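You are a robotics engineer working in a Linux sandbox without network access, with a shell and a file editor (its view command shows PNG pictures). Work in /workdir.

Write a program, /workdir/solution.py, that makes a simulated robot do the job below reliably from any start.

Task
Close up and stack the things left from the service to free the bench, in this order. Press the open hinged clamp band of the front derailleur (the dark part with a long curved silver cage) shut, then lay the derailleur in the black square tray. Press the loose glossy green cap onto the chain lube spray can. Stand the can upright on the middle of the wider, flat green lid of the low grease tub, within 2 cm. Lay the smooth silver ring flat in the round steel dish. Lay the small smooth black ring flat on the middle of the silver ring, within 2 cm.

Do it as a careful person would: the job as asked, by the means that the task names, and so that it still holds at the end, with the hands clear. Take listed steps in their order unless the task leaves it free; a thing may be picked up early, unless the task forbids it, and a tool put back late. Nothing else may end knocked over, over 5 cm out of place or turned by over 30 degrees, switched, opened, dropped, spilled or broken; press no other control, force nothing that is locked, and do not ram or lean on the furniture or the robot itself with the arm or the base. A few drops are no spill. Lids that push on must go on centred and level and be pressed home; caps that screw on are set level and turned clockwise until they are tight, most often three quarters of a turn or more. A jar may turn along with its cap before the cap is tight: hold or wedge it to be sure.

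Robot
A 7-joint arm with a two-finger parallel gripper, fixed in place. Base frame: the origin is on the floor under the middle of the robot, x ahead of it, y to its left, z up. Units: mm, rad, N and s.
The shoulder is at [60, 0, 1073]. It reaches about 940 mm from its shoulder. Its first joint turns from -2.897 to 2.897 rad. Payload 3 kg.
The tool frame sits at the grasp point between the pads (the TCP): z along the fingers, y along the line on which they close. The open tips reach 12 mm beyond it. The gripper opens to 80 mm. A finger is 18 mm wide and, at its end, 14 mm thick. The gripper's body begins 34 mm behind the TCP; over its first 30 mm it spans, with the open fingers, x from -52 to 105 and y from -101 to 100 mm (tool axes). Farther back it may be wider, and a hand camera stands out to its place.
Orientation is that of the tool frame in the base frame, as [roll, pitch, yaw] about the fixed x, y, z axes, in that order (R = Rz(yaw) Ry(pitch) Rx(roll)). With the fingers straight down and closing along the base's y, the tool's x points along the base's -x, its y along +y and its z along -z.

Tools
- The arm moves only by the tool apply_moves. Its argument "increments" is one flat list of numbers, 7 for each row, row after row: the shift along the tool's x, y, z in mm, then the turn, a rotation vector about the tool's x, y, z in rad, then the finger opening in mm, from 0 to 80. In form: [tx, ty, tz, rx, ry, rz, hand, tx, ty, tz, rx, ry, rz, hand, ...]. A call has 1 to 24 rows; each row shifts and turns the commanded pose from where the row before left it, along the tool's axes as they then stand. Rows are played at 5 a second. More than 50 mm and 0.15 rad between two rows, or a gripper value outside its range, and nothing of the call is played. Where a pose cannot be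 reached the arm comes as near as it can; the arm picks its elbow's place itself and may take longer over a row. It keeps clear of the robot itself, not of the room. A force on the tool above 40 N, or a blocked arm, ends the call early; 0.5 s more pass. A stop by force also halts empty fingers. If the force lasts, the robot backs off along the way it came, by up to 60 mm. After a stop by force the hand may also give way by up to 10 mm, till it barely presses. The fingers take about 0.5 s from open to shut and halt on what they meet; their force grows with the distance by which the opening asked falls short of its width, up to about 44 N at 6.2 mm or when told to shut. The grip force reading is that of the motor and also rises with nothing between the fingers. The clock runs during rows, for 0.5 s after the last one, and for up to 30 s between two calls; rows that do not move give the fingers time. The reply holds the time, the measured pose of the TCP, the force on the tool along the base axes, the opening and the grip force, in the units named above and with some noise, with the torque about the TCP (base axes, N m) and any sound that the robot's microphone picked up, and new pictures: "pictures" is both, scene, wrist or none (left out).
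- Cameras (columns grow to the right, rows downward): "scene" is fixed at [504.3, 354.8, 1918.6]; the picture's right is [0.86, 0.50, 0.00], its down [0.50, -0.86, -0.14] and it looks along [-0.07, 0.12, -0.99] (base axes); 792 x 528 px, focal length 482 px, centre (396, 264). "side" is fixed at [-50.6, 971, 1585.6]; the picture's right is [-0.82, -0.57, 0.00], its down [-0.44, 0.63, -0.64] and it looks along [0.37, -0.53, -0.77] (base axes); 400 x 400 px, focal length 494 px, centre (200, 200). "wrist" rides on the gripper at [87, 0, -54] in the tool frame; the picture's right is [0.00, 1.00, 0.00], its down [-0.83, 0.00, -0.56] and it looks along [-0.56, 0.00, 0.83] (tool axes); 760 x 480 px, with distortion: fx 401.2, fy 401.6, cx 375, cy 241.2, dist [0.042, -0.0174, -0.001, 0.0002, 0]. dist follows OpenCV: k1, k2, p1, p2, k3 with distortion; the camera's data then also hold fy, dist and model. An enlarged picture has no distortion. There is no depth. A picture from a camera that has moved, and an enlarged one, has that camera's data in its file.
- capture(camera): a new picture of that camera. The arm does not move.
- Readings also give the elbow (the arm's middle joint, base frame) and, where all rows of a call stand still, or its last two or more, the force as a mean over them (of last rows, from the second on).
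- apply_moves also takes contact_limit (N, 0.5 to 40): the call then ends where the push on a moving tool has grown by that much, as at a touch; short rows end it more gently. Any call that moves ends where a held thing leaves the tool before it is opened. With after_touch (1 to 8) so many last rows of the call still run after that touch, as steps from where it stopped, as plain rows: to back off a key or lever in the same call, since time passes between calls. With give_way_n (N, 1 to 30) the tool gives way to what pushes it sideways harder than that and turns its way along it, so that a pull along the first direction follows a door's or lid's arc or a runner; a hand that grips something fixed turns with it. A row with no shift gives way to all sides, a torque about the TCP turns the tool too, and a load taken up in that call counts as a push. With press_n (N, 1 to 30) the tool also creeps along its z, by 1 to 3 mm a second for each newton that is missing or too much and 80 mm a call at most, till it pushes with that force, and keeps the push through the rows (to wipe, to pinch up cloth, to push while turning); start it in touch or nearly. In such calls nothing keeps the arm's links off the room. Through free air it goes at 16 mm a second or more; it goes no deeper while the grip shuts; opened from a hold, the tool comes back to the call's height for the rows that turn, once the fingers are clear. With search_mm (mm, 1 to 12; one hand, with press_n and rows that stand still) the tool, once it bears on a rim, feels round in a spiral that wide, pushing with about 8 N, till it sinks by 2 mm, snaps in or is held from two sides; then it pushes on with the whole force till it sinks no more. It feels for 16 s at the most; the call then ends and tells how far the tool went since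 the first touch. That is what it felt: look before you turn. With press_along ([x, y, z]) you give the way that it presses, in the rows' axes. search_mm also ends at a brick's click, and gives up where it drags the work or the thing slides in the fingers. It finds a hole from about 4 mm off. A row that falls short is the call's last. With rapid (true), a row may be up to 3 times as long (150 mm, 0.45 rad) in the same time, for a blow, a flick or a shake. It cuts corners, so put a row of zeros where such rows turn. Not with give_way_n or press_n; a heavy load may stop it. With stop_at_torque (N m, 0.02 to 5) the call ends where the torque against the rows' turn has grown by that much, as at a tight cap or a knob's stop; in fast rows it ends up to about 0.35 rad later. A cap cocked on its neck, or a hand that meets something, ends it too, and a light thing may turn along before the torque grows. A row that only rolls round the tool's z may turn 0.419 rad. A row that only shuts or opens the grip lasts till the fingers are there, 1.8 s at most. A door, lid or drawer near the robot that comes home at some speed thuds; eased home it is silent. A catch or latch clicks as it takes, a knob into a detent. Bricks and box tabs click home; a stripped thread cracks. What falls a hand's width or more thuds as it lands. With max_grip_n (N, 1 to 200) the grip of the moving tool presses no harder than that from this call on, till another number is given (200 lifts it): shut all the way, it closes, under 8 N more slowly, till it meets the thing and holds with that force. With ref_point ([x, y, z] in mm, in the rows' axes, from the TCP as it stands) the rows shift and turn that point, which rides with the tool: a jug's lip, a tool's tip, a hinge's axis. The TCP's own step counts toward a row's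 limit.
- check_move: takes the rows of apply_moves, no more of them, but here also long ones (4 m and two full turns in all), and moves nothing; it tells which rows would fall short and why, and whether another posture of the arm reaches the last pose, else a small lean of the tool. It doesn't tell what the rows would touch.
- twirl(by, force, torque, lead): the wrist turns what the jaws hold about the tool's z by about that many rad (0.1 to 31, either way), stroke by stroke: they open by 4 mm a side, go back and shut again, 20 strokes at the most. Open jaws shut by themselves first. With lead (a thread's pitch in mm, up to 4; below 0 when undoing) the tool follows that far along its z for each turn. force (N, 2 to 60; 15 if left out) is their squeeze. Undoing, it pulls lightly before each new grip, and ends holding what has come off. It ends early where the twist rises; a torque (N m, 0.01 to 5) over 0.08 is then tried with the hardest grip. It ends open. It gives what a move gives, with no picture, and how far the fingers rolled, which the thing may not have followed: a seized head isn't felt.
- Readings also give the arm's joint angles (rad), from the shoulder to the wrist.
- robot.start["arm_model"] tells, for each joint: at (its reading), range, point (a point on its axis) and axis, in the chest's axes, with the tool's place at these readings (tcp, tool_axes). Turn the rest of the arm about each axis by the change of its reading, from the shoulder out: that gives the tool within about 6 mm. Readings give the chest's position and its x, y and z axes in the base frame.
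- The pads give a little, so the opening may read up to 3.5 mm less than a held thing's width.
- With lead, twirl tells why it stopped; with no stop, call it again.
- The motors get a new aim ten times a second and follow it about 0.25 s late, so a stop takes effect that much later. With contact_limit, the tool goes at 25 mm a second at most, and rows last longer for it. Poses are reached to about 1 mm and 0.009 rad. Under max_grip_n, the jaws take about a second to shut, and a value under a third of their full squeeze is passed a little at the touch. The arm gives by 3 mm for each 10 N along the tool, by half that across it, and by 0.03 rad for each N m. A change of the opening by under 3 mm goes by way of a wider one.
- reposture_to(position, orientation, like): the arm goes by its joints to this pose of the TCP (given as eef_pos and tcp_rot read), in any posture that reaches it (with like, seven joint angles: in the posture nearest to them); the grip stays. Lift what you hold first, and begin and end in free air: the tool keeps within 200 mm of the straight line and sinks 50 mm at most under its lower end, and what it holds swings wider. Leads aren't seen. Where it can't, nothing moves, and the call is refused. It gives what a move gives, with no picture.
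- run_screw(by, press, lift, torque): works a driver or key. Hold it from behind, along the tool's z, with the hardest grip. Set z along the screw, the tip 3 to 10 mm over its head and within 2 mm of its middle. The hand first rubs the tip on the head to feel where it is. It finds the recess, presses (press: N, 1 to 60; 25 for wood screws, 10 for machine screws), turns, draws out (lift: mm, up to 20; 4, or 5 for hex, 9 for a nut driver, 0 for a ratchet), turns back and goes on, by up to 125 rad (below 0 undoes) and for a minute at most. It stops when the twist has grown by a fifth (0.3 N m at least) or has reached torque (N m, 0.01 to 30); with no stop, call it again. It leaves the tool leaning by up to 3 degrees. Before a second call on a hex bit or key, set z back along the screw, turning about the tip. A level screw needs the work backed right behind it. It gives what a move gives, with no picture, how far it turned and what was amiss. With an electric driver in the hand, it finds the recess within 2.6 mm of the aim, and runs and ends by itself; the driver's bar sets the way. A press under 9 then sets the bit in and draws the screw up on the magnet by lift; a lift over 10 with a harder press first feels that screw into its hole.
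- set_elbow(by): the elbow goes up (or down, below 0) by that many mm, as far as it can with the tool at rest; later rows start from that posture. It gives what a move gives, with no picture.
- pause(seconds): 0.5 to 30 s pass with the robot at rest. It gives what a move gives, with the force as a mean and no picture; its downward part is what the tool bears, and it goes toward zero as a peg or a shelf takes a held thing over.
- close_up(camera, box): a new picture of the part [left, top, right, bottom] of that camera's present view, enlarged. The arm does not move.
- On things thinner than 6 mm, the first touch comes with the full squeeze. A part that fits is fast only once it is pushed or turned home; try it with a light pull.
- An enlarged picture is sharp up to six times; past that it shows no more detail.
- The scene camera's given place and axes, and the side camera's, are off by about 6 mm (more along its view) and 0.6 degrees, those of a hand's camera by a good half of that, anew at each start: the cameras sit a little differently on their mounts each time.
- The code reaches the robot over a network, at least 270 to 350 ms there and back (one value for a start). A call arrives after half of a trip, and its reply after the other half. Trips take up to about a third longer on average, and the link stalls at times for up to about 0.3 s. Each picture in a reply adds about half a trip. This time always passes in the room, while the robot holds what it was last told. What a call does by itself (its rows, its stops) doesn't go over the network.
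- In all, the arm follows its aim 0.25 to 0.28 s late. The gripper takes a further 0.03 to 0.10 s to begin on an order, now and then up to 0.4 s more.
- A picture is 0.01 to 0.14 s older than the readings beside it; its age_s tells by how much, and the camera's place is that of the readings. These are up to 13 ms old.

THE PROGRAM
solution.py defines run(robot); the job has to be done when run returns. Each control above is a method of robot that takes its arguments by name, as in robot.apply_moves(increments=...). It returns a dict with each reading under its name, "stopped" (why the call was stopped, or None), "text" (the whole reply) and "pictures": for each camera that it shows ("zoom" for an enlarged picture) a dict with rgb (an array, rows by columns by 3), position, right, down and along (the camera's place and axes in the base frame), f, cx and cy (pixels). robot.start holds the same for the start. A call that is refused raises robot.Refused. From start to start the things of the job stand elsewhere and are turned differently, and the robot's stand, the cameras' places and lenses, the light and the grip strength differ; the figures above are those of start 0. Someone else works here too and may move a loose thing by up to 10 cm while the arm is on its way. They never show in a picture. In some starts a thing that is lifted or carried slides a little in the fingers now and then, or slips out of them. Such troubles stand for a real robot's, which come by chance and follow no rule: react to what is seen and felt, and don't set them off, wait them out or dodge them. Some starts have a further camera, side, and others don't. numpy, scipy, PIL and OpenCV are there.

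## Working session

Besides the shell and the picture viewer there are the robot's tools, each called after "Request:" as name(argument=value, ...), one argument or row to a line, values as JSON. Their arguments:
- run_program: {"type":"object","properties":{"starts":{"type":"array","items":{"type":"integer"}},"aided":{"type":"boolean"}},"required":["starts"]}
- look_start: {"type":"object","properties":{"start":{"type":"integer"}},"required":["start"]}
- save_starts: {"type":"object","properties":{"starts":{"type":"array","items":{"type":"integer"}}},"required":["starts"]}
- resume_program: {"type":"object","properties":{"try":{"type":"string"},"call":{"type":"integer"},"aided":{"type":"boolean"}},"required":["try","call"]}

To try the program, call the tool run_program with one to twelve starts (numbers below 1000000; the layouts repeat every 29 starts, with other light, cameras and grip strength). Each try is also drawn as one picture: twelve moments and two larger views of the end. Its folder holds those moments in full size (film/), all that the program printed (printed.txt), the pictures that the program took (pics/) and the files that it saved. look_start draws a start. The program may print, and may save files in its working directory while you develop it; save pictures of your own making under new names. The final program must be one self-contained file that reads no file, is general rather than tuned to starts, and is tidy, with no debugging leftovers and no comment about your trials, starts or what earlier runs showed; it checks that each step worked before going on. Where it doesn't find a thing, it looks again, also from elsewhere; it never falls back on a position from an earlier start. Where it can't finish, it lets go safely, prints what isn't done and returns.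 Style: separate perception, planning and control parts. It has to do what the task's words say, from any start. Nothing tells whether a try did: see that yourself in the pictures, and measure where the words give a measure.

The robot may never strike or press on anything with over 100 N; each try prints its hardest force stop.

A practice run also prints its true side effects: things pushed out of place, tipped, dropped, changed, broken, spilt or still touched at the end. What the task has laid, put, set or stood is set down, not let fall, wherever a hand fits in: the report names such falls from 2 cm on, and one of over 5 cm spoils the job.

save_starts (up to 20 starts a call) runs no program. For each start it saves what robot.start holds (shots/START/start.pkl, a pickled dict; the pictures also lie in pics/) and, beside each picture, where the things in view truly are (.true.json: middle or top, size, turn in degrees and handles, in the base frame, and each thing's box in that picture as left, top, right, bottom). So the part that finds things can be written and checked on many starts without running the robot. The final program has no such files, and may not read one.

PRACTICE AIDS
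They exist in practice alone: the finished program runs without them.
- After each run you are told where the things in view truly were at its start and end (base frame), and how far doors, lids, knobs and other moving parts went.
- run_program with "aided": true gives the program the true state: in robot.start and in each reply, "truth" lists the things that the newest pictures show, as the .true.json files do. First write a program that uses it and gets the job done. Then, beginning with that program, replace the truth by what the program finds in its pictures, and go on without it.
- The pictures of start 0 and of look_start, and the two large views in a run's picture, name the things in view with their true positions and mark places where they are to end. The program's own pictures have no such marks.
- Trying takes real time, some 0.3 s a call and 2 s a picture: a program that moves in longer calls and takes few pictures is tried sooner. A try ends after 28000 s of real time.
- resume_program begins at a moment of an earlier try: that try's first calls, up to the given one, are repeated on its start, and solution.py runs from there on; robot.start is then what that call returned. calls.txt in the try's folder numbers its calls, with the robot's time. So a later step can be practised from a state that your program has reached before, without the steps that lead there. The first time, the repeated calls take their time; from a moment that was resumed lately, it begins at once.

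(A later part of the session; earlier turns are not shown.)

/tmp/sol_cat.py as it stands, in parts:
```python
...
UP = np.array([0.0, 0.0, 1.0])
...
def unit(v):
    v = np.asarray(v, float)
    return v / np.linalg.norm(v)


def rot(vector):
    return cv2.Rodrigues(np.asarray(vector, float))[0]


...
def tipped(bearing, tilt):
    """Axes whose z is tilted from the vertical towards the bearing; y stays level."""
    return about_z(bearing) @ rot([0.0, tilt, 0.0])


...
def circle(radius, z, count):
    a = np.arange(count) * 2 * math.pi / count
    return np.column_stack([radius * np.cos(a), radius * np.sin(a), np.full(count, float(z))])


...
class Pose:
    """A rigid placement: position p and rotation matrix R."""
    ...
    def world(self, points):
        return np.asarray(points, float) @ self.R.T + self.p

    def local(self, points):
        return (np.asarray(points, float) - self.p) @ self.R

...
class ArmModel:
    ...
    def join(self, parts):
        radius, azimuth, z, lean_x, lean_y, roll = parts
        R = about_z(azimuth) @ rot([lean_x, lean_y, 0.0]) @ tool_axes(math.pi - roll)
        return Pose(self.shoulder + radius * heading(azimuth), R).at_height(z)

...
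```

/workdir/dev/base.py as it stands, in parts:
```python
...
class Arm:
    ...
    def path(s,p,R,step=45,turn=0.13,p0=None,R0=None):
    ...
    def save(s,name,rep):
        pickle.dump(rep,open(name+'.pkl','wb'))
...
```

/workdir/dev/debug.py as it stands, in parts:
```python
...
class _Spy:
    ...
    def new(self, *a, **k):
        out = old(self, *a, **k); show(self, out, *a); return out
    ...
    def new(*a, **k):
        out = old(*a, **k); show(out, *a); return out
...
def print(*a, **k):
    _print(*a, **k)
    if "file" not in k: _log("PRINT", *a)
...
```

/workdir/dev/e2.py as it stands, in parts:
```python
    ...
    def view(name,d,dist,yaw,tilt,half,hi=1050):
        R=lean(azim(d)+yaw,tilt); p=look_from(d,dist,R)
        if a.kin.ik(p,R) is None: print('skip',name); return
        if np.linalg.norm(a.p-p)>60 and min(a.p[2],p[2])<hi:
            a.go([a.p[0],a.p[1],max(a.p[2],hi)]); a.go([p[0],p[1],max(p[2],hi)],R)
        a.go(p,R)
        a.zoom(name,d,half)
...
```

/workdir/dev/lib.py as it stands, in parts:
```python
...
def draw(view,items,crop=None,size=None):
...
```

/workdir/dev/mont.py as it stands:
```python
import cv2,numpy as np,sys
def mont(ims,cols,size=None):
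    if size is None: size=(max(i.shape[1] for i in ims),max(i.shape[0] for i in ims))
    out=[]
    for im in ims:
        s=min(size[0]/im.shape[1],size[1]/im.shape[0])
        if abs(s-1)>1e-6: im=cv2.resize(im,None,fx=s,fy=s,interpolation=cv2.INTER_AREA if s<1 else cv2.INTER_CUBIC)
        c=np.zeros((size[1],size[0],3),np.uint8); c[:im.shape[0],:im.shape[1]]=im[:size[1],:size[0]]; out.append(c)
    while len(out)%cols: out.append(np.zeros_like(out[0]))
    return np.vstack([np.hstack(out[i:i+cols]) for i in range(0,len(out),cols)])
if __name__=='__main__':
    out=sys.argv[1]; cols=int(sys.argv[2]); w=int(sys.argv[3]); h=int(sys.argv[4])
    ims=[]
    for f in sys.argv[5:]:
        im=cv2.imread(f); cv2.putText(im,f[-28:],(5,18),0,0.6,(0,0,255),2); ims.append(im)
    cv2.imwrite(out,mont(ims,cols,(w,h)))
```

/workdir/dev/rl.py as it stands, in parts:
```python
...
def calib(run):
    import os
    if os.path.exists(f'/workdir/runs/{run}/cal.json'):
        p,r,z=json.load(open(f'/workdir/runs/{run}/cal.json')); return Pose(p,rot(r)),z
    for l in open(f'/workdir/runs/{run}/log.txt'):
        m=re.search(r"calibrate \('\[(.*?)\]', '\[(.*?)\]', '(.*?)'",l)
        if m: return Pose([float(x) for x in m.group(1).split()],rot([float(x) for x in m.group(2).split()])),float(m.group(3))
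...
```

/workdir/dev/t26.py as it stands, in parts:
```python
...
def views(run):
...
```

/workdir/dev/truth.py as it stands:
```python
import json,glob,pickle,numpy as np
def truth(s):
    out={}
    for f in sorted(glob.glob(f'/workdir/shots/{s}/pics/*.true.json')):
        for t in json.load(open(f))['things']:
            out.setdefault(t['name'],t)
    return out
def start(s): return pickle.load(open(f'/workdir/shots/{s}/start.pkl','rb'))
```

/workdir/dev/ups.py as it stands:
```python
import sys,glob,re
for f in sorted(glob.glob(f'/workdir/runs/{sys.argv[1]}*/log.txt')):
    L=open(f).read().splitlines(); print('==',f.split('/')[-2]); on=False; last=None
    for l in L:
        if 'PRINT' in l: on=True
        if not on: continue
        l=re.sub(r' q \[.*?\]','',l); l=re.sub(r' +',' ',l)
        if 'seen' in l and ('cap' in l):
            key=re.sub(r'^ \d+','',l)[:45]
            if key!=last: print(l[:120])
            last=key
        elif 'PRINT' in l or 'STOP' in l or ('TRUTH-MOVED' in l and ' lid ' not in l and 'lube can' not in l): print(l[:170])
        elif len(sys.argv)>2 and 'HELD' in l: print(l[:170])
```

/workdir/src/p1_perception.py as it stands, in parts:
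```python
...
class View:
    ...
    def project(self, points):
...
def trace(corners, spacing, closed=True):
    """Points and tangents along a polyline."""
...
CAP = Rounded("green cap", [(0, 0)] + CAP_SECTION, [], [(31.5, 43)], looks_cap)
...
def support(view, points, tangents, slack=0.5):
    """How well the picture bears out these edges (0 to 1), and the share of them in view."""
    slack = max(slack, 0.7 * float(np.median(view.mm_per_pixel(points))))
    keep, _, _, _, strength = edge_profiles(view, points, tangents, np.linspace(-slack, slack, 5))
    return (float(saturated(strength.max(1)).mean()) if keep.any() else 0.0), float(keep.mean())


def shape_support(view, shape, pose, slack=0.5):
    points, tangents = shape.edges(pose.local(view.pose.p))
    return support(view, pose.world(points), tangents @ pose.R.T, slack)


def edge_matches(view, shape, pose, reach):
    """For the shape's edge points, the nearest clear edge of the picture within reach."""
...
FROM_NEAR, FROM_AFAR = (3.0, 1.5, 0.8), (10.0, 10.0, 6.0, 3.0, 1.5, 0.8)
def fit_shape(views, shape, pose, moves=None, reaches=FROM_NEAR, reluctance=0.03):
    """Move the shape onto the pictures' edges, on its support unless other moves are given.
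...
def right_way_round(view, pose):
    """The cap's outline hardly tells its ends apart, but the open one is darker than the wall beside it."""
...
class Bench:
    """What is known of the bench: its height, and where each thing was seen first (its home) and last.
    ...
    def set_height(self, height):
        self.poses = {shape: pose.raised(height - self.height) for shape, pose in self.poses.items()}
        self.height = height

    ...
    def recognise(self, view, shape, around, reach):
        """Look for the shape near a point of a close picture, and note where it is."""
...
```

```bash
cd /workdir && python dev/ups.py 023 | cut -c1-150 | head -120
```

```text
== 023_start19
 70 PRINT press the cap onto the can: deliberate topple
 77 seen green cap [606.0 -147.3 792.2] yaw -135 tilt 90 match 0.97 share 1.00 err [17.0 15.7]
 83 seen green cap [576.2 -178.2 792.2] yaw -133 tilt 90 match 0.96 share 1.00 err [-12.8 -15.2]
 96 seen green cap [605.7 -147.5 792.2] yaw -135 tilt 90 match 0.82 share 1.00 err [16.7 15.5]
 101 seen green cap [576.1 -178.4 792.2] yaw -133 tilt 90 match 0.93 share 1.00 err [-12.9 -15.4]
 107 seen green cap [605.6 -147.7 792.2] yaw -136 tilt 90 match 0.86 share 1.00 err [16.6 15.3]
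 112 seen green cap [575.7 -178.4 792.2] yaw -134 tilt 90 match 0.93 share 1.00 err [-13.3 -15.4]
 118 seen green cap [606.1 -146.9 791.5] yaw 45 tilt 91 match 0.91 share 1.00 err [17.1 16.1]
 123 seen green cap [575.2 -176.2 790.9] yaw 43 tilt 89 match 0.92 share 1.00 err [-13.8 -13.2]
 129 seen green cap [606.2 -146.7 791.5] yaw 45 tilt 91 match 0.91 share 1.00 err [17.2 16.3]
 134 seen green cap [575.7 -176.8 790.9] yaw 43 tilt 89 match 0.93 share 1.00 err [-13.3 -13.8]
 140 seen green cap [606.2 -147.0 791.5] yaw 45 tilt 91 match 0.89 share 1.00 err [17.2 16.0]
 145 seen green cap [575.4 -176.7 790.9] yaw 43 tilt 89 match 0.95 share 1.00 err [-13.6 -13.7]
 145 PRINT press the cap onto the can: the green cap was not where it had just been seen
 150 seen green cap [575.3 -176.5 790.9] yaw 43 tilt 89 match 0.95 share 1.00 err [-13.7 -13.5]
 156 seen green cap [606.6 -147.8 791.5] yaw 44 tilt 91 match 0.99 share 0.99 err [17.6 15.2]
 158 seen green cap [606.7 -147.8 791.5] yaw 44 tilt 91 match 0.99 share 0.99 err [17.7 15.2]
 171 seen green cap [606.7 -146.3 791.5] yaw 45 tilt 91 match 0.98 share 1.00 err [17.7 16.7]
 190 seen green cap [602.4 -115.0 759.7] yaw 0 tilt 0 match 0.95 share 1.00 err [0.4 -0.0]
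 199 seen green cap [602.3 -115.3 759.7] yaw 0 tilt 0 match 0.98 share 1.00 err [0.3 -0.3]
 205 seen green cap [602.3 -114.6 759.7] yaw 0 tilt 0 match 0.96 share 1.00 err [0.3 0.4]
 230 seen capped spray can [807.8 126.4 759.7] yaw 0 tilt 0 match 0.95 share 1.00 err [-0.2 0.4]
 237 seen capped spray can [808.3 126.6 759.7] yaw 0 tilt 0 match 0.89 share 1.00 err [0.3 0.6]
 240 seen capped spray can [808.1 126.6 759.7] yaw 0 tilt 0 match 0.90 share 1.00 err [0.1 0.6]
 254 PRINT stand the can on the grease tub: deliberate topple
 258 NOT seen capped spray can
 390 PRINT Stopping: the capped spray can was not found
 391 PRINT Not done: stand the can on the grease tub
== 023_start24
 50 PRINT press the cap onto the can: deliberate topple
 71 seen green cap [197.7 414.4 760.6] yaw 0 tilt 0 match 0.97 share 1.00 err [0.7 0.4]
 80 seen green cap [197.6 414.3 760.6] yaw 0 tilt 0 match 0.97 share 1.00 err [0.6 0.3]
 86 seen green cap [197.2 414.0 760.6] yaw 0 tilt 0 match 0.92 share 1.00 err [0.2 -0.0]
 110 seen capped spray can [124.4 705.1 760.6] yaw 0 tilt 0 match 0.93 share 1.00 err [0.4 0.1]
 118 seen capped spray can [124.5 705.2 760.6] yaw 0 tilt 0 match 0.86 share 1.00 err [0.5 0.2]
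 121 seen capped spray can [124.3 705.3 760.6] yaw 0 tilt 0 match 0.93 share 1.00 err [0.3 0.3]
 134 PRINT stand the can on the grease tub: deliberate topple
 138 seen capped spray can [121.8 602.8 793.2] yaw -11 tilt 90 match 0.90 share 0.87 err [-78.2 15.8]
 143 seen capped spray can [121.1 603.5 793.2] yaw -11 tilt 90 match 0.86 share 1.00 err [-78.9 16.5]
 146 PRINT stand the can on the grease tub: the arm cannot both take and place the capped spray can
 152 seen capped spray can [121.3 602.6 793.2] yaw -11 tilt 90 match 0.86 share 1.00 err [-78.7 15.6]
 157 PRINT stand the can on the grease tub: the arm cannot both take and place the capped spray can
 164 seen capped spray can [121.5 602.6 793.2] yaw -11 tilt 90 match 0.86 share 1.00 err [-78.5 15.6]
 168 PRINT stand the can on the grease tub: the arm cannot both take and place the capped spray can
 174 seen capped spray can [121.4 602.6 793.2] yaw -11 tilt 90 match 0.86 share 1.00 err [-78.6 15.6]
 180 PRINT stand the can on the grease tub: the arm cannot both take and place the capped spray can
 190 PRINT stand the can on the grease tub: the arm cannot both take and place the capped spray can
 196 seen capped spray can [121.5 602.6 793.2] yaw -11 tilt 90 match 0.86 share 1.00 err [-78.5 15.6]
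 198 PRINT Not done: stand the can on the grease tub
== 023_start5
 71 PRINT press the cap onto the can: deliberate topple
 79 NOT seen green cap
 88 seen green cap [232.3 722.6 836.4] yaw -99 tilt 14 match 0.96 share 0.97 err [47.3 78.6]
 93 NOT seen green cap
 99 seen green cap [223.4 721.5 838.8] yaw -118 tilt 16 match 0.97 share 0.96 err [38.4 77.5]
 104 NOT seen green cap
 109 seen green cap [221.8 721.4 838.8] yaw -118 tilt 16 match 0.98 share 0.96 err [36.8 77.4]
 113 NOT seen green cap
 118 seen green cap [221.1 721.0 838.8] yaw -118 tilt 16 match 0.97 share 0.96 err [36.1 77.0]
 123 NOT seen green cap
 128 seen green cap [221.1 721.2 838.8] yaw -118 tilt 16 match 0.97 share 0.95 err [36.1 77.2]
 132 NOT seen green cap
 136 seen green cap [220.9 720.7 838.8] yaw -118 tilt 16 match 0.97 share 0.95 err [35.9 76.7]
 136 PRINT press the cap onto the can: the green cap was not where it had just been seen
 139 seen green cap [221.3 721.0 838.8] yaw -118 tilt 16 match 0.97 share 0.95 err [36.3 77.0]
 140 seen green cap [221.4 721.0 838.8] yaw -118 tilt 16 match 0.97 share 0.95 err [36.4 77.0]
 145 NOT seen green cap
 149 seen green cap [221.4 721.4 838.8] yaw -118 tilt 16 match 0.97 share 0.95 err [36.4 77.4]
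 153 NOT seen green cap
 158 seen green cap [220.8 721.2 838.8] yaw -118 tilt 16 match 0.97 share 0.95 err [35.8 77.2]
 162 NOT seen green cap
 166 seen green cap [220.7 721.3 838.8] yaw -118 tilt 16 match 0.97 share 0.96 err [35.7 77.3]
 170 NOT seen green cap
 176 seen green cap [221.1 721.0 838.8] yaw -118 tilt 16 match 0.97 share 0.96 err [36.1 77.0]
 180 NOT seen green cap
 185 seen green cap [220.9 721.3 838.8] yaw -118 tilt 16 match 0.97 share 0.95 err [35.9 77.3]
 185 PRINT press the cap onto the can: the green cap was not where it had just been seen
 188 seen green cap [221.1 721.4 838.8] yaw -118 tilt 16 match 0.97 share 0.95 err [36.1 77.4]
 193 NOT seen green cap
 198 seen green cap [221.5 721.0 838.8] yaw -118 tilt 16 match 0.97 share 0.95 err [36.5 77.0]
 202 NOT seen green cap
 207 seen green cap [221.4 721.4 838.8] yaw -118 tilt 16 match 0.97 share 0.96 err [36.4 77.4]
 211 NOT seen green cap
 215 seen green cap [221.3 721.1 838.8] yaw -118 tilt 16 match 0.97 share 0.94 err [36.3 77.1]
 220 NOT seen green cap
 224 seen green cap [221.4 721.2 838.8] yaw -118 tilt 16 match 0.97 share 0.95 err [36.4 77.2]
 228 NOT seen green cap
 233 seen green cap [220.8 720.9 838.8] yaw -118 tilt 16 match 0.97 share 0.95 err [35.8 76.9]
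 233 PRINT press the cap onto the can: the green cap was not where it had just been seen
 236 seen green cap [220.8 721.1 838.8] yaw -118 tilt 16 match 0.97 share 0.95 err [35.8 77.1]
 241 NOT seen green cap
 246 seen green cap [221.6 721.0 838.8] yaw -118 tilt 16 match 0.97 share 0.95 err [36.6 77.0]
 250 NOT seen green cap
 255 seen green cap [221.5 720.9 838.8] yaw -118 tilt 16 match 0.98 share 0.94 err [36.5 76.9]
 259 NOT seen green cap
 264 seen green cap [221.3 720.7 838.8] yaw -118 tilt 16 match 0.97 share 0.95 err [36.3 76.7]
 269 NOT seen green cap
 274 seen green cap [221.1 721.1 838.8] yaw -118 tilt 16 match 0.97 share 0.95 err [36.1 77.1]
 278 NOT seen green cap
 283 seen green cap [221.1 721.0 838.8] yaw -118 tilt 16 match 0.97 share 0.95 err [36.1 77.0]
 283 PRINT press the cap onto the can: the green cap was not where it had just been seen
 287 seen green cap [221.4 721.1 838.8] yaw -118 tilt 16 match 0.97 share 0.95 err [36.4 77.1]
 292 NOT seen green cap
 297 seen green cap [221.1 721.1 838.8] yaw -118 tilt 16 match 0.97 share 0.95 err [36.1 77.1]
 302 NOT seen green cap
 309 seen green cap [221.1 721.1 838.8] yaw -118 tilt 16 match 0.97 share 0.95 err [36.1 77.1]
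 313 NOT seen green cap
 320 seen green cap [221.5 721.2 838.8] yaw -118 tilt 16 match 0.97 share 0.96 err [36.5 77.2]
 325 NOT seen green cap
 330 seen green cap [221.4 721.4 838.8] yaw -118 tilt 16 match 0.97 share 0.95 err [36.4 77.4]
 334 NOT seen green cap
 337 seen green cap [221.2 721.0 838.8] yaw -118 tilt 16 match 0.97 share 0.95 err [36.2 77.0]
 337 PRINT press the cap onto the can: the green cap was not where it had just been seen
 340 PRINT Not done: press the cap onto the can; stand the can on the grease tub
```

```bash
cd /workdir && ls runs/023_start5 runs/023_start5/pics | head -60; grep -n "deliberate" -A45 runs/023_start5/log.txt | cut -c1-170 | head -70
```

```text
runs/023_start5:
calls.txt
film
film.png
log.txt
pics
printed.txt
solution.py

runs/023_start5/pics:
000_scene.json
000_scene.png
000_side.json
000_side.png
000_wrist.json
000_wrist.png
006_wrist.json
006_wrist.png
010_wrist.json
010_wrist.png
018_wrist.json
018_wrist.png
023_wrist.json
023_wrist.png
027_wrist.json
027_wrist.png
031_wrist.json
031_wrist.png
035_wrist.json
035_wrist.png
041_wrist.json
041_wrist.png
068_wrist.json
068_wrist.png
069_scene.json
069_scene.png
073_wrist.json
073_wrist.png
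078_wrist.json
078_wrist.png
082_wrist.json
082_wrist.png
087_wrist.json
087_wrist.png
092_wrist.json
092_wrist.png
096_wrist.json
096_wrist.png
101_wrist.json
101_wrist.png
106_wrist.json
106_wrist.png
110_wrist.json
110_wrist.png
115_wrist.json
115_wrist.png
119_wrist.json
119_wrist.png
122_wrist.json
122_wrist.png
63:   71 PRINT press the cap onto the can: deliberate topple
64-   72 #44 pause  0  t99 [185.6 642.9 980.1] F [0.3 -0.3 -1.0] op 0.1 q [0.7 0.5 0.6 1.9 0.7 0.9 -0.9]  
65-   73 #45 apply  2  t100 [186.1 641.7 1023.7] F [0.0 -0.4 -0.8] op 0.1 q [0.7 0.4 0.6 1.8 0.7 1.0 -0.9]  
66-   73    plan 0.02 [593.18 1.38 1024.91 0.00 0.00 -0.19]
67-   73 #46 apply  1  t101 [185.9 641.7 1026.2] F [-0.8 -0.3 -0.5] op 0.1 q [0.7 0.4 0.6 1.8 0.7 1.0 -0.9]  
68-   74 #47 set_e  0  t103 [185.9 641.7 1026.0] F [-1.8 0.5 0.4] op 0.1 q [0.7 0.4 0.6 1.8 0.7 1.0 -0.9]  out of reach, approached as far as the arm can: row 1 
69-   75 #48 repos  0  t105 [185.3 641.6 1025.7] F [0.8 0.5 0.9] op 0.1 q [1.2 0.3 0.0 1.8 0.9 1.1 -1.0]  
70-   76 #49 apply 10  t107 [170.1 582.6 1026.0] F [-0.1 0.0 1.2] op 0.1 q [1.4 0.2 -0.1 2.0 0.0 1.0 -0.2]  
71-   76 #50 apply  1  t108 [169.7 583.0 1024.5] F [0.5 0.3 1.1] op 0.1 q [1.4 0.2 -0.1 2.0 0.0 1.0 -0.2]  
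72-   77 #51 capture wrist eef [169.7 583.0 1024.5]
73-   79    NOT seen green cap
74-   80 #52 capture scene eef [169.7 583.0 1024.5]
75-   83    leads green cap [219 769]1.29
76-   83    plan 0.00 [729.31 1.35 1024.91 0.00 0.00 -0.22]
77-   85 #53 apply  6  t116 [219.8 711.5 1024.7] F [-0.4 -0.2 0.0] op 0.1 q [1.4 0.6 -0.1 1.3 0.1 1.2 -0.2]  
78-   86 #54 apply  1  t117 [217.0 711.7 1024.8] F [-0.6 1.3 -0.5] op 0.1 q [1.4 0.6 -0.1 1.3 0.0 1.2 -0.2]  
79-   87 #55 capture wrist eef [217.0 711.7 1024.8]
80-   88    seen green cap [232.3 722.6 836.4] yaw -99 tilt 14 match 0.96 share 0.97 err [47.3 78.6]
81-   88    seen green cap [232.3 722.6 836.4] yaw -99 tilt 14 match 0.96 share 0.97 err [47.3 78.6]
82-   88    plan 0.02 [734.61 1.34 873.91 -0.06 -0.01 -0.33]
83-   88    plan 0.03 [644.97 1.42 798.27 -0.04 0.24 -0.15]
84-   89    plan 0.14 [733.16 1.33 873.52 0.24 -0.34 -1.15]
85-   89    plan 0.06 [734.66 1.34 873.91 0.06 -0.00 0.17]
86-   90 #56 apply  5  t121 [231.0 715.8 1023.5] F [-0.5 -0.9 -0.6] op 79.7 q [1.4 0.7 -0.1 1.2 0.1 1.3 0.1]  
87-   91 #57 apply  5  t123 [231.2 714.6 946.3] F [-0.3 0.0 1.1] op 79.7 q [1.4 0.7 -0.1 1.4 0.1 1.1 0.1]  
88-   91 #58 apply  4 7.0 t124 [231.1 713.5 929.4] F [0.0 0.0 0.5] op 79.7 q [1.4 0.7 -0.1 1.4 0.2 1.1 0.1]  
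89-   93 #59 capture wrist eef [231.1 713.5 929.4]
90-   93    NOT seen green cap
91-   94    NOT seen green cap
92-   94    plan 0.02 [709.75 1.35 1029.43 0.00 0.00 0.30]
93-   95 #60 apply  4  t128 [230.9 715.7 1027.5] F [0.3 -0.9 0.0] op 79.7 q [1.4 0.6 -0.1 1.2 0.1 1.3 0.1]  
94-   96 #61 apply  2  t129 [213.8 693.3 1027.3] F [1.2 0.7 -0.4] op 79.7 q [1.5 0.6 -0.1 1.4 0.1 1.2 0.3]  
95-   97 #62 apply  1  t130 [212.8 693.5 1029.7] F [-0.7 -0.3 -0.8] op 79.7 q [1.5 0.6 -0.1 1.4 0.1 1.2 0.3]  
96-   98 #63 capture wrist eef [212.8 693.5 1029.7]
97-   99    seen green cap [223.4 721.5 838.8] yaw -118 tilt 16 match 0.97 share 0.96 err [38.4 77.5]
98-   99    plan 0.01 [730.52 1.35 876.00 -0.01 -0.04 0.27]
99-  100 #64 apply  1  t133 [219.4 711.4 1024.6] F [0.0 0.3 0.1] op 79.7 q [1.5 0.6 -0.1 1.3 0.1 1.2 0.2]  
100-  101 #65 apply  5  t135 [218.6 711.2 946.9] F [0.6 -0.7 -0.7] op 79.7 q [1.5 0.7 -0.2 1.4 0.1 1.0 0.2]  
101-  102 #66 apply  4 7.0 t137 [219.3 713.3 930.6] F [-0.6 -0.4 -0.4] op 79.7 q [1.5 0.7 -0.2 1.4 0.1 1.0 0.2]  
102-  103 #67 capture wrist eef [219.3 713.3 930.6]
103-  104    NOT seen green cap
104-  104    NOT seen green cap
105-  104    plan 0.01 [706.82 1.36 1031.85 0.00 0.00 0.32]
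106-  106 #68 apply  4  t140 [221.7 715.1 1024.1] F [-0.4 -0.9 -0.2] op 79.7 q [1.5 0.6 -0.1 1.3 0.1 1.2 0.2]  
107-  106 #69 apply  2  t142 [202.4 690.0 1032.5] F [-0.4 -0.6 0.5] op 79.7 q [1.5 0.5 -0.1 1.4 0.1 1.2 0.3]  
108-  107 #70 apply  1  t143 [205.3 692.8 1031.7] F [1.7 -0.1 -0.7] op 79.7 q [1.5 0.5 -0.1 1.4 0.1 1.2 0.3]  
```

```bash
cd /workdir && cat dev/lib.py | head -60; python -c "
from PIL import Image
ims=[Image.open('runs/023_start5/pics/'+n).convert('RGB').resize((760,480)) for n in ['068_wrist.png','069_scene.png','073_wrist.png','078_wrist.png']]
m=Image.new('RGB',(1520,960))
for i,im in enumerate(ims): m.paste(im,((i%2)*760,(i//2)*480))
m.save('view/m1.png')"
```

```text
import glob,json,pickle,sys,time
_src=''.join(open(f).read() for f in sorted(glob.glob('/workdir/src/p*.py')))
open('/tmp/sol_cat.py','w').write(_src)
exec(compile(_src,'/tmp/sol_cat.py','exec'))
from mont import mont
def pic(path):
    d=json.load(open(path+'.json')); d['rgb']=np.ascontiguousarray(cv2.imread(path+'.png')[:,:,::-1]); return d
def pkl(run,n):
    return list(pickle.load(open(f'/workdir/runs/{run}/{n}.pkl','rb'))['pictures'].values())[0]
def draw(view,items,crop=None,size=None):
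    im=np.ascontiguousarray(view.rgb[:,:,::-1]).copy(); k=1
    allp=[]
    for shape,pose in items:
        P,_=shape.edges(pose.local(view.pose.p)); allp.append(view.project(pose.world(P)))
    o=np.zeros(2)
    if crop and allp:
        a=np.vstack(allp); c=(a.min(0)+a.max(0))/2; h=max((a.max(0)-a.min(0)).max()*crop/2,20); o=c-h; k=size/(2*h)
        im=cv2.warpAffine(im,np.array([[k,0,-o[0]*k],[0,k,-o[1]*k]]),(size,size),flags=cv2.INTER_CUBIC)
    for uv in allp:
        for u,v in (uv-o)*k:
            if abs(u)<1e4 and abs(v)<1e4: cv2.circle(im,(int(round(u*16)),int(round(v*16))),12,(0,0,255),-1,cv2.LINE_AA,4)
    return im
```

View /workdir/view/m1.png

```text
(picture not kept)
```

```bash
cd /workdir && grep -n "deliberate" -A60 runs/023_start19/log.txt | grep -E "seen|capture|plan" | cut -c1-150 | head -40; ls runs/023_start19/pics | grep png | tr '\n' ' '; cat dev/t26.py | head -40; cat dev/t30.py
```

```text
62-   71    plan 0.16 [543.02 -0.12 1024.71 0.00 0.00 1.19]
67-   75 #50 capture wrist eef [598.5 -63.2 1024.4]
68-   77    seen green cap [606.0 -147.3 792.2] yaw -135 tilt 90 match 0.97 share 1.00 err [17.0 15.7]
69-   77    plan 0.36 [525.96 -0.42 1024.71 0.00 0.00 -1.20]
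72-   81 #53 capture wrist eef [540.1 -213.7 1024.0]
73-   83    seen green cap [576.2 -178.2 792.2] yaw -133 tilt 90 match 0.96 share 1.00 err [-12.8 -15.2]
74-   84    seen green cap [576.2 -178.2 792.2] yaw -133 tilt 90 match 0.96 share 1.00 err [-12.8 -15.2]
75-   84    plan inf
76-   84    plan 2.60 [560.95 -0.28 796.71 0.00 0.00 -1.09]
77-   85    plan inf
78-   85    plan inf
79-   85    plan 3.40 [560.34 -0.28 796.51 0.27 -0.14 2.05]
80-   86    plan inf
81-   86    plan 3.23 [561.56 -0.27 796.51 -0.27 0.14 -1.09]
82-   87    plan inf
83-   87    plan inf
84-   87    plan 6.17 [562.12 -0.27 795.93 -0.53 0.21 -1.07]
85-   88    plan 4.01 [555.19 -0.22 806.46 0.52 -0.33 -1.00]
86-   88    plan inf
87-   88    plan 6.25 [562.12 -0.27 795.93 -0.53 0.21 -1.07]
91-   94 #57 capture wrist eef [599.5 -153.2 850.6]
92-   96    seen green cap [605.7 -147.5 792.2] yaw -135 tilt 90 match 0.82 share 1.00 err [16.7 15.5]
93-   96    plan 0.01 [539.70 -0.36 1024.71 0.00 0.00 -1.14]
97-  100 #61 capture wrist eef [565.4 -188.1 1023.9]
98-  101    seen green cap [576.1 -178.4 792.2] yaw -133 tilt 90 match 0.93 share 1.00 err [-12.9 -15.4]
99-  101    plan 6.27 [562.14 -0.27 795.93 -0.53 0.21 -1.07]
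103-  105 #65 capture wrist eef [600.6 -151.7 853.7]
104-  107    seen green cap [605.6 -147.7 792.2] yaw -136 tilt 90 match 0.86 share 1.00 err [16.6 15.3]
105-  107    plan 0.01 [539.68 -0.36 1024.71 0.00 0.00 -1.14]
109-  111 #69 capture wrist eef [565.7 -188.4 1024.8]
110-  112    seen green cap [575.7 -178.4 792.2] yaw -134 tilt 90 match 0.93 share 1.00 err [-13.3 -15.4]
111-  112    plan 6.21 [561.97 -0.27 795.93 -0.53 0.21 -1.06]
114-  116 #72 capture wrist eef [601.1 -153.9 849.0]
115-  118    seen green cap [606.1 -146.9 791.5] yaw 45 tilt 91 match 0.91 share 1.00 err [17.1 16.1]
116-  118    plan 0.01 [539.68 -0.36 1024.71 0.00 0.00 -1.14]
284-  257 #177 capture wrist eef [767.9 12.6 1025.5]
285-  258    NOT seen capped spray can
286-  258    plan 0.02 [738.85 0.16 1024.71 0.00 0.00 0.43]
289-  261 #180 capture wrist eef [788.1 120.6 1025.4]
290-  262    NOT seen capped spray can
000_scene.png 000_side.png 000_wrist.png 004_wrist.png 009_wrist.png 014_wrist.png 019_wrist.png 024_wrist.png 028_wrist.png 032_wrist.png 037_wrist.png 064_wrist.png 068_wrist.png 073_wrist.png 078_wrist.png 083_wrist.png 088_wrist.png 092_wrist.png 096_wrist.png 101_wrist.png 106_wrist.png 110_wrist.png 114_wrist.png 117_wrist.png 122_wrist.png 127_wrist.png 145_wrist.png 149_wrist.png 152_wrist.png 157_wrist.png 168_wrist.png 182_wrist.png 187_wrist.png 191_wrist.png 194_wrist.png 212_wrist.png 215_wrist.png 216_scene.png 217_side.png 222_scene.png 223_side.png 234_wrist.png 239_wrist.png 242_wrist.png 246_wrist.png 251_wrist.png 257_wrist.png 260_wrist.png 264_wrist.png 270_wrist.png 276_wrist.png 284_wrist.png 291_wrist.png 300_wrist.png 308_wrist.png 316_wrist.png 319_wrist.png 323_wrist.png 326_wrist.png # dataset of ring candidates (true and false) in wrist pictures
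import sys; sys.path.insert(0,'/workdir/dev')
from rl import *
def views(run):
    lines=open(f'/workdir/runs/{run}/log.txt').read().splitlines(); op=80; held=False; cal=False
    for l in lines:
        m=re.search(r' op (\S+)',l)
        if m: op=float(m.group(1))
        m=re.search(r'#(\d+) capture wrist',l)
        if m:
            v=cview(run,int(m.group(1)))
            if v.tool is None:
                cam=Pose([87,0,-54],np.column_stack([[0,1,0],[-.83,0,-.56],[-.56,0,.83]])); cam.R=Rotation.from_matrix(cam.R).as_matrix(); v.tool=v.given@cam.inverse()
            for h in finger_hulls(op): v.hide(v.tool.world(h))
            yield int(m.group(1)),v
def truths(run,name):
    out=[]
    for l in open(f'/workdir/runs/{run}/log.txt'):
        m=re.search(r'  seen '+name+r' \[(\S+) (\S+) (\S+)\].*err \[(\S+) (\S+)\]',l)
        if m: a=[float(x) for x in m.groups()]; out.append([a[0]-a[3],a[1]-a[4],a[2]])
    return np.array(out)
if __name__=='__main__':
    out=[]
    for run in sys.argv[2:]:
        z=calib(run)[1]
        for n,v in views(run):
            c=v.on_plane([[380,200]],z)[0]
            for shape in (BLACK_RING,SILVER_RING):
                T=truths(run,shape.name)
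                if not len(T): continue
                for s in search_upright(v,shape,c[:2]-260,c[:2]+260,z,6):
                    if s.share<0.5: continue
                    s=refitted(v,shape,s) if s.match>0.55 else s
                    d=np.linalg.norm(T[:,:2]-s.pose.p[:2],axis=1); k=d.argmin()
                    out.append((run,n,shape.name,s.pose.p,s.match,s.score,d[k],T[k,2]-z,float(v.mm_per_pixel(s.pose.p))))
        print(run,len(out),flush=True); pickle.dump(out,open(sys.argv[1],"wb"))
    pickle.dump(out,open(sys.argv[1],'wb'))
import sys; sys.path.insert(0,'/workdir/dev')
from t26 import *
from t23 import world
from truth import start
cases=[('021_start12',62,CAP,[262,439]),('021_start24',61,CAP,[181,506]),('021_start3',39,CAP,[560,441]),('021_start19',67,CAP,[809,127]),('020_start1',45,CAP,[682,-26])]
for run,n,shape,c in cases:
    v=dict(views(run))[n]; z=calib(run)[1]; t=time.time(); s=int(run.split('start')[1])
    model,bench,planner=world(s)[2:]; bench.set_height(z); bench.homes[shape]=bench.poses[shape]; bench.upset.add(shape); bench.poses[shape]=Pose([*c,z])
    p=bench.recognise(v,shape,np.array([*c,z]),170)
    print(run,n,'%.1fs'%(time.time()-t),p and (p.world([0,0,23]).round(),round(math.degrees(p.tilt)),round(math.degrees(p.bearing)),shape_support(v,shape,p)),bench.stands(shape))
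    if p is None or bench.stands(shape): continue
    tilt=math.pi/2 if p.tilt>2.2 else 0; t=time.time()
    place=lambda hold: planner.righted(hold,tilt,v.tool)
    g=planner.grip(shape,fallen_grips(shape,p),place,v.tool)
    a=planner.pick(shape,g,v.tool); b=place(Hold(shape,g.inverse()))
    print('   %.1fs'%(time.time()-t),round(a[0],2),model.split(a[1]).round(2),round(b[0],2),model.split(b[1]).round(2),'thing tilt',round(math.degrees((b[1]@g.inverse()).tilt)))
```

```bash
cd /workdir && cat > dev/t31.py <<'EOF'
import sys; sys.path.insert(0,'/workdir/dev')
from t26 import *
run='023_start19'; V=dict(views(run)); ims=[]
for n in (50,53,57,61,65,72,78,93,97):
    if n not in V: continue
    v=V[n]; pose=fit_shape([v],CAP,Pose([606,-147.3,792.2],tipped(math.radians(-135),math.pi/2)))
    turned = pose @ Pose(UP * CAP.height, rot([0.0, math.pi, 0.0]))
    r=right_way_round(v,pose)
    open_near, shut_near = sorted([pose, turned], key=lambda trial: trial.local(v.pose.p)[2])
    sight = unit(open_near.local(v.pose.p) - UP * CAP.height / 2)
    print(n,r.p.round(),sight.round(2),shape_support(v,CAP,pose),shape_support(v,CAP,turned))
    ims.append(draw(v,[(CAP,pose)],1.8,380))
print(sorted(V))
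while len(ims)%4: ims.append(ims[0]*0)
cv2.imwrite('view/m1.png',np.vstack([np.hstack(ims[i:i+4]) for i in range(0,len(ims),4)]))
EOF
python dev/t31.py
```

```text
50 [ 606. -147.  792.] [-0.84 -0.41 -0.35] (0.9725180864298468, 1.0) (0.6748695937079288, 1.0)
53 [ 574. -179.  792.] [ 0.87  0.01 -0.48] (0.9764491582256896, 1.0) (0.8037761851592778, 1.0)
57 [ 606. -148.  792.] [ 0.98 -0.03 -0.2 ] (0.8185462569073894, 1.0) (0.4408362811665192, 0.9933774834437086)
61 [ 574. -180.  792.] [ 0.92 -0.   -0.39] (0.9694815930721863, 1.0) (0.7439840386088296, 1.0)
65 [ 606. -148.  792.] [ 0.98 -0.02 -0.18] (0.8579193243686122, 1.0) (0.47501819338617424, 1.0)
72 [ 606. -148.  792.] [ 0.98 -0.02 -0.2 ] (0.8271557682078433, 1.0) (0.43889147048386484, 0.993421052631579)
93 [ 574. -180.  792.] [ 0.92  0.   -0.39] (0.9768976237828187, 1.0) (0.7737295984328615, 1.0)
97 [ 606. -147.  792.] [-0.98 -0.11 -0.18] (0.9873483466547021, 1.0) (0.9120671651206141, 1.0)
[3, 7, 11, 15, 19, 22, 25, 29, 50, 53, 57, 61, 65, 69, 72, 76, 80, 84, 87, 91, 93, 97, 101, 117, 120, 123, 127, 137, 150, 154, 158, 161, 177, 180, 198, 203, 206, 209, 214, 219, 222, 226, 231, 237, 244, 251, 259, 266, 274, 277, 280, 283]
```

View /workdir/view/m1.png

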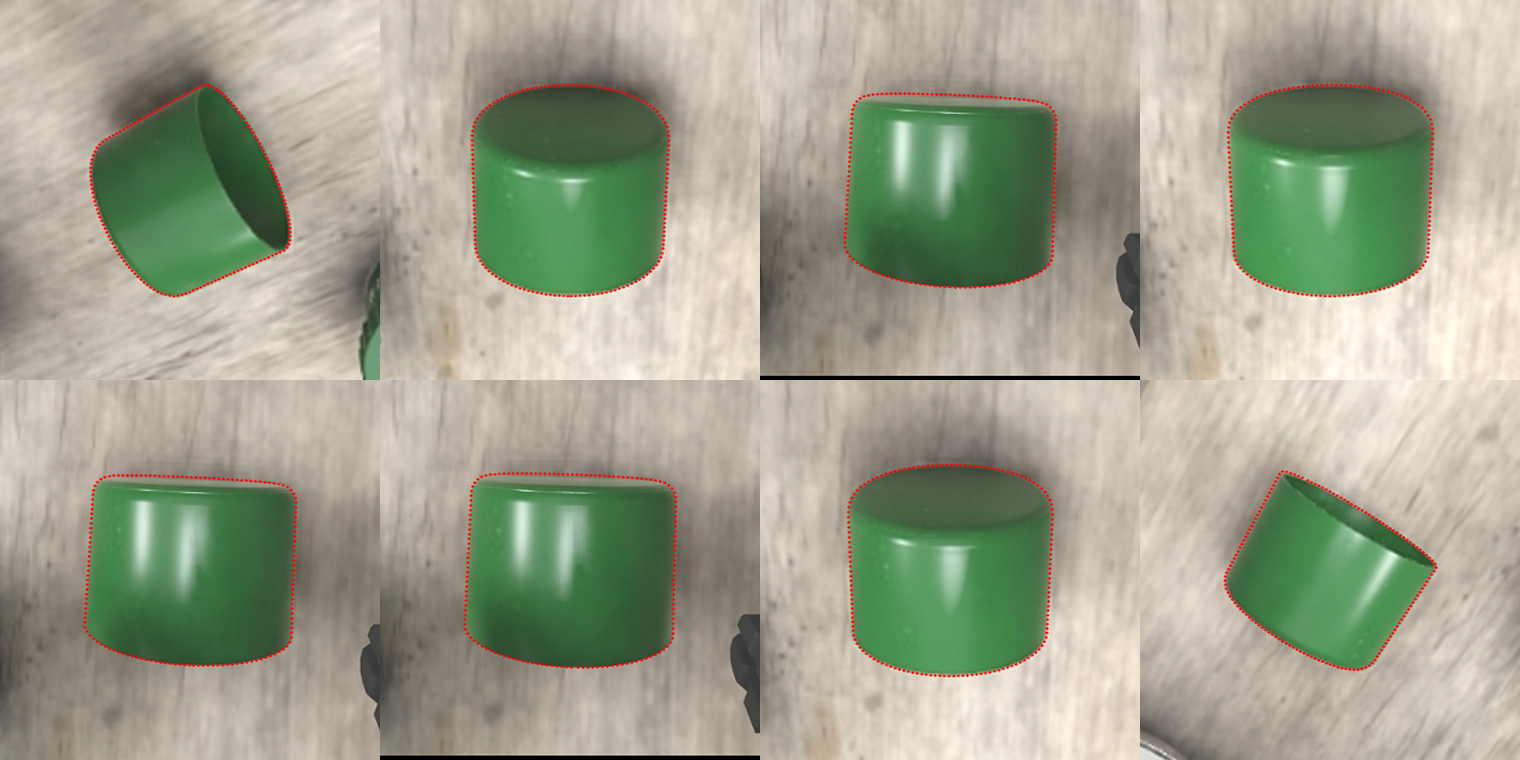

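```bash
cd /workdir && cat > dev/t32.py <<'EOF'
import sys; sys.path.insert(0,'/workdir/dev')
from t26 import *
def misfit(view,shape,pose):
    _,points,pixels,normals=edge_matches(view,shape,pose,2.0)
    d=((view.project(pose.world(points))-pixels)*normals).sum(1)
    return np.minimum(np.abs(d),1.0).mean()
def lip(view,pose):
    eye=pose.local(view.pose.p)
    p,t=trace(circle(31.7,0,72),1.5); keep=p[:,:2]@unit(eye[:2])>8
    return support(view,pose.world(p[keep]),t[keep]@pose.R.T,0.6)[0]
cases=[]
for run in ['021_start12','021_start24','021_start3','022_start12','023_start19','023_start24','020_start1']:
    V=dict(views(run)); z=calib(run)[1]; n=None
    for l in open(f'/workdir/runs/{run}/log.txt'):
        m=re.search(r'#(\d+) capture wrist',l)
        if m: n=int(m.group(1))
        m=re.search(r'  seen green cap \[(\S+) (\S+) (\S+)\] yaw (\S+) tilt (\S+)',l)
        if m and n and run>'022':
            a=[float(x) for x in m.groups()]; t=math.radians(a[4]); b=math.radians(a[3])+(math.pi if a[4]>90 else 0)
            cases.append((run,n,V[n],Pose(a[:3],tipped(b,t)))); n=None
    for r,k,c in [('021_start12',62,[262,439]),('021_start24',61,[181,506]),('021_start3',39,[560,441]),('020_start1',45,[682,-26])]:
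        if r==run:
            b=Bench(); b.set_height(z); b.upset.add(CAP); b.homes[CAP]=Pose(); cases.append((run,k,V[k],b.recognise(V[k],CAP,np.array([*c,z]),170)))
for run,n,v,pose in cases:
    out=[]
    for p in (pose,pose @ Pose(UP * CAP.height, rot([0.0, math.pi, 0.0]))):
        p=fit_shape([v],CAP,p); q=fit_shape([v],CAP,p,np.eye(6),FROM_NEAR,0.3)
        out.append('%4.0f/%3.0f m %.2f mis %.2f free %.2f lip %.2f'%(math.degrees(p.bearing),math.degrees(p.tilt),shape_support(v,CAP,p)[0],misfit(v,CAP,p),misfit(v,CAP,q),lip(v,p) if p.local(v.pose.p)[2]<0 else -1))
    print(run,n,'%5.2f'%unit(pose.local(v.pose.p)-UP*23)[2],' | '.join(out))
EOF
python dev/t32.py
```

```text
021_start12 62 -0.24   45/ 90 m 0.97 mis 0.42 free 0.21 lip 0.90 | -138/ 90 m 0.86 mis 0.45 free 0.33 lip -1.00
021_start24 61  0.22  -84/ 90 m 0.78 mis 0.42 free 0.37 lip -1.00 |   96/ 90 m 0.76 mis 0.42 free 0.41 lip 0.48
021_start3 39 -0.79    0/180 m 0.99 mis 0.58 free 0.86 lip 0.98 |  180/  0 m 0.98 mis 0.34 free 0.33 lip -1.00
022_start12 23  0.88    0/  0 m 0.98 mis 0.22 free 0.24 lip -1.00 |    0/180 m 0.97 mis 0.56 free 0.36 lip 0.81
022_start12 26  0.84    0/  0 m 0.93 mis 0.15 free 0.13 lip -1.00 |    0/180 m 0.55 mis 0.60 free 0.31 lip 0.73
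022_start12 45 -0.68  109/ 90 m 0.99 mis 0.31 free 0.23 lip 1.00 |  -74/ 90 m 0.99 mis 0.44 free 0.38 lip -1.00
022_start12 49  0.41  109/ 90 m 0.94 mis 0.24 free 0.22 lip -1.00 |  -71/ 90 m 0.92 mis 0.43 free 0.36 lip 0.43
022_start12 53  0.77  108/ 90 m 0.95 mis 0.28 free 0.16 lip -1.00 |  -73/ 90 m 0.78 mis 0.53 free 0.30 lip 0.71
022_start12 72  0.89    0/  0 m 0.97 mis 0.27 free 0.21 lip -1.00 |    0/180 m 0.92 mis 0.45 free 0.32 lip 0.72
022_start12 77  0.87    0/  0 m 0.98 mis 0.25 free 0.21 lip -1.00 |    0/180 m 0.92 mis 0.46 free 0.41 lip 0.78
022_start12 80  0.84    0/  0 m 0.95 mis 0.13 free 0.13 lip -1.00 |    0/180 m 0.49 mis 0.54 free 0.42 lip 0.74
023_start19 25  0.86    0/  0 m 0.99 mis 0.21 free 0.20 lip -1.00 |    0/180 m 0.98 mis 0.56 free 0.37 lip 0.82
023_start19 29  0.79    0/  0 m 0.95 mis 0.18 free 0.14 lip -1.00 |    0/180 m 0.47 mis 0.53 free 0.60 lip 0.66
023_start19 50 -0.35 -135/ 90 m 0.97 mis 0.32 free 0.26 lip 0.98 |   42/ 90 m 0.92 mis 0.40 free 0.34 lip -1.00
023_start19 53  0.37 -130/ 90 m 0.41 mis 0.35 free 0.31 lip -1.00 |   51/ 90 m 0.39 mis 0.39 free 0.34 lip 0.09
023_start19 57  0.20 -136/ 90 m 0.82 mis 0.27 free 0.16 lip -1.00 |   45/ 90 m 0.86 mis 0.48 free 0.31 lip 0.57
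023_start19 61  0.26 -130/ 90 m 0.35 mis 0.33 free 0.38 lip -1.00 |   47/ 90 m 0.37 mis 0.26 free 0.25 lip 0.07
023_start19 65  0.18 -136/ 90 m 0.86 mis 0.30 free 0.20 lip -1.00 |   45/ 90 m 0.92 mis 0.46 free 0.35 lip 0.61
023_start19 69  0.26 -129/ 90 m 0.35 mis 0.30 free 0.35 lip -1.00 |   43/ 90 m 0.34 mis 0.28 free 0.23 lip 0.02
023_start19 72  0.18 -135/ 91 m 0.92 mis 0.16 free 0.14 lip -1.00 |   44/ 89 m 0.94 mis 0.41 free 0.34 lip 0.57
023_start19 76 -0.38   42/ 89 m 0.91 mis 0.50 free 0.43 lip 0.52 | -135/ 91 m 0.97 mis 0.23 free 0.16 lip -1.00
023_start19 80  0.17 -135/ 91 m 0.92 mis 0.31 free 0.21 lip -1.00 |   44/ 89 m 0.93 mis 0.33 free 0.33 lip 0.60
023_start19 84 -0.37   44/ 89 m 0.93 mis 0.54 free 0.45 lip 0.44 | -135/ 91 m 0.98 mis 0.23 free 0.15 lip -1.00
023_start19 87  0.18 -135/ 91 m 0.89 mis 0.19 free 0.16 lip -1.00 |   45/ 89 m 0.94 mis 0.39 free 0.38 lip 0.58
023_start19 91 -0.38   43/ 89 m 0.93 mis 0.50 free 0.46 lip 0.54 | -135/ 91 m 0.98 mis 0.21 free 0.15 lip -1.00
023_start19 93 -0.38   43/ 89 m 0.93 mis 0.50 free 0.45 lip 0.56 | -135/ 91 m 0.98 mis 0.21 free 0.15 lip -1.00
023_start19 97 -0.20 -135/ 91 m 0.99 mis 0.48 free 0.25 lip 0.86 |   43/ 89 m 0.96 mis 0.48 free 0.31 lip -1.00
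023_start19 101  0.65 -135/ 91 m 0.98 mis 0.32 free 0.14 lip -1.00 |   43/ 89 m 0.81 mis 0.51 free 0.34 lip 0.68
023_start19 117  0.88    0/  0 m 0.95 mis 0.20 free 0.21 lip -1.00 |    0/180 m 0.95 mis 0.57 free 0.37 lip 0.78
023_start19 123  0.88    0/  0 m 0.98 mis 0.19 free 0.17 lip -1.00 |    0/180 m 0.98 mis 0.60 free 0.35 lip 0.79
023_start19 127  0.79    0/  0 m 0.96 mis 0.20 free 0.14 lip -1.00 |    0/180 m 0.44 mis 0.53 free 0.52 lip 0.61
023_start24 27  0.87    0/  0 m 0.98 mis 0.23 free 0.22 lip -1.00 |    0/180 m 0.97 mis 0.55 free 0.37 lip 0.79
023_start24 31  0.80    0/  0 m 0.93 mis 0.22 free 0.18 lip -1.00 |    0/180 m 0.45 mis 0.53 free 0.31 lip 0.74
023_start24 48  0.88    0/  0 m 0.97 mis 0.28 free 0.29 lip -1.00 |    0/180 m 0.95 mis 0.54 free 0.39 lip 0.84
023_start24 54  0.88    0/  0 m 0.97 mis 0.29 free 0.28 lip -1.00 |    0/180 m 0.90 mis 0.36 free 0.33 lip 0.84
023_start24 57  0.81    0/  0 m 0.92 mis 0.28 free 0.26 lip -1.00 |    0/180 m 0.43 mis 0.53 free 0.35 lip 0.67
020_start1 45  0.78    0/  0 m 0.99 mis 0.26 free 0.20 lip -1.00 |    0/180 m 0.99 mis 0.55 free 0.38 lip 0.84
```

```bash
cd /workdir && cat > dev/t33.py <<'EOF'
import sys; sys.path.insert(0,'/workdir/dev')
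from t26 import *
ims=[]
for run,k,c in [('021_start3',39,[560,441]),('021_start24',61,[181,506])]:
    V=dict(views(run)); z=calib(run)[1]; v=V[k]
    b=Bench(); b.set_height(z); b.upset.add(CAP); b.homes[CAP]=Pose(); pose=b.recognise(v,CAP,np.array([*c,z]),170)
    for p in (pose,pose @ Pose(UP * CAP.height, rot([0.0, math.pi, 0.0]))):
        p=fit_shape([v],CAP,p); ims.append(draw(v,[(CAP,p)],1.5,380)); print(p.p)
cv2.imwrite('view/m1.png',np.hstack(ims))
EOF
python dev/t33.py
```

```text
[625.36608755 537.83422357 806.52      ]
[624.70500083 542.06494809 760.52      ]
[186.5708239 455.4115294 793.45     ]
[191.78870288 411.80553868 793.45      ]
```

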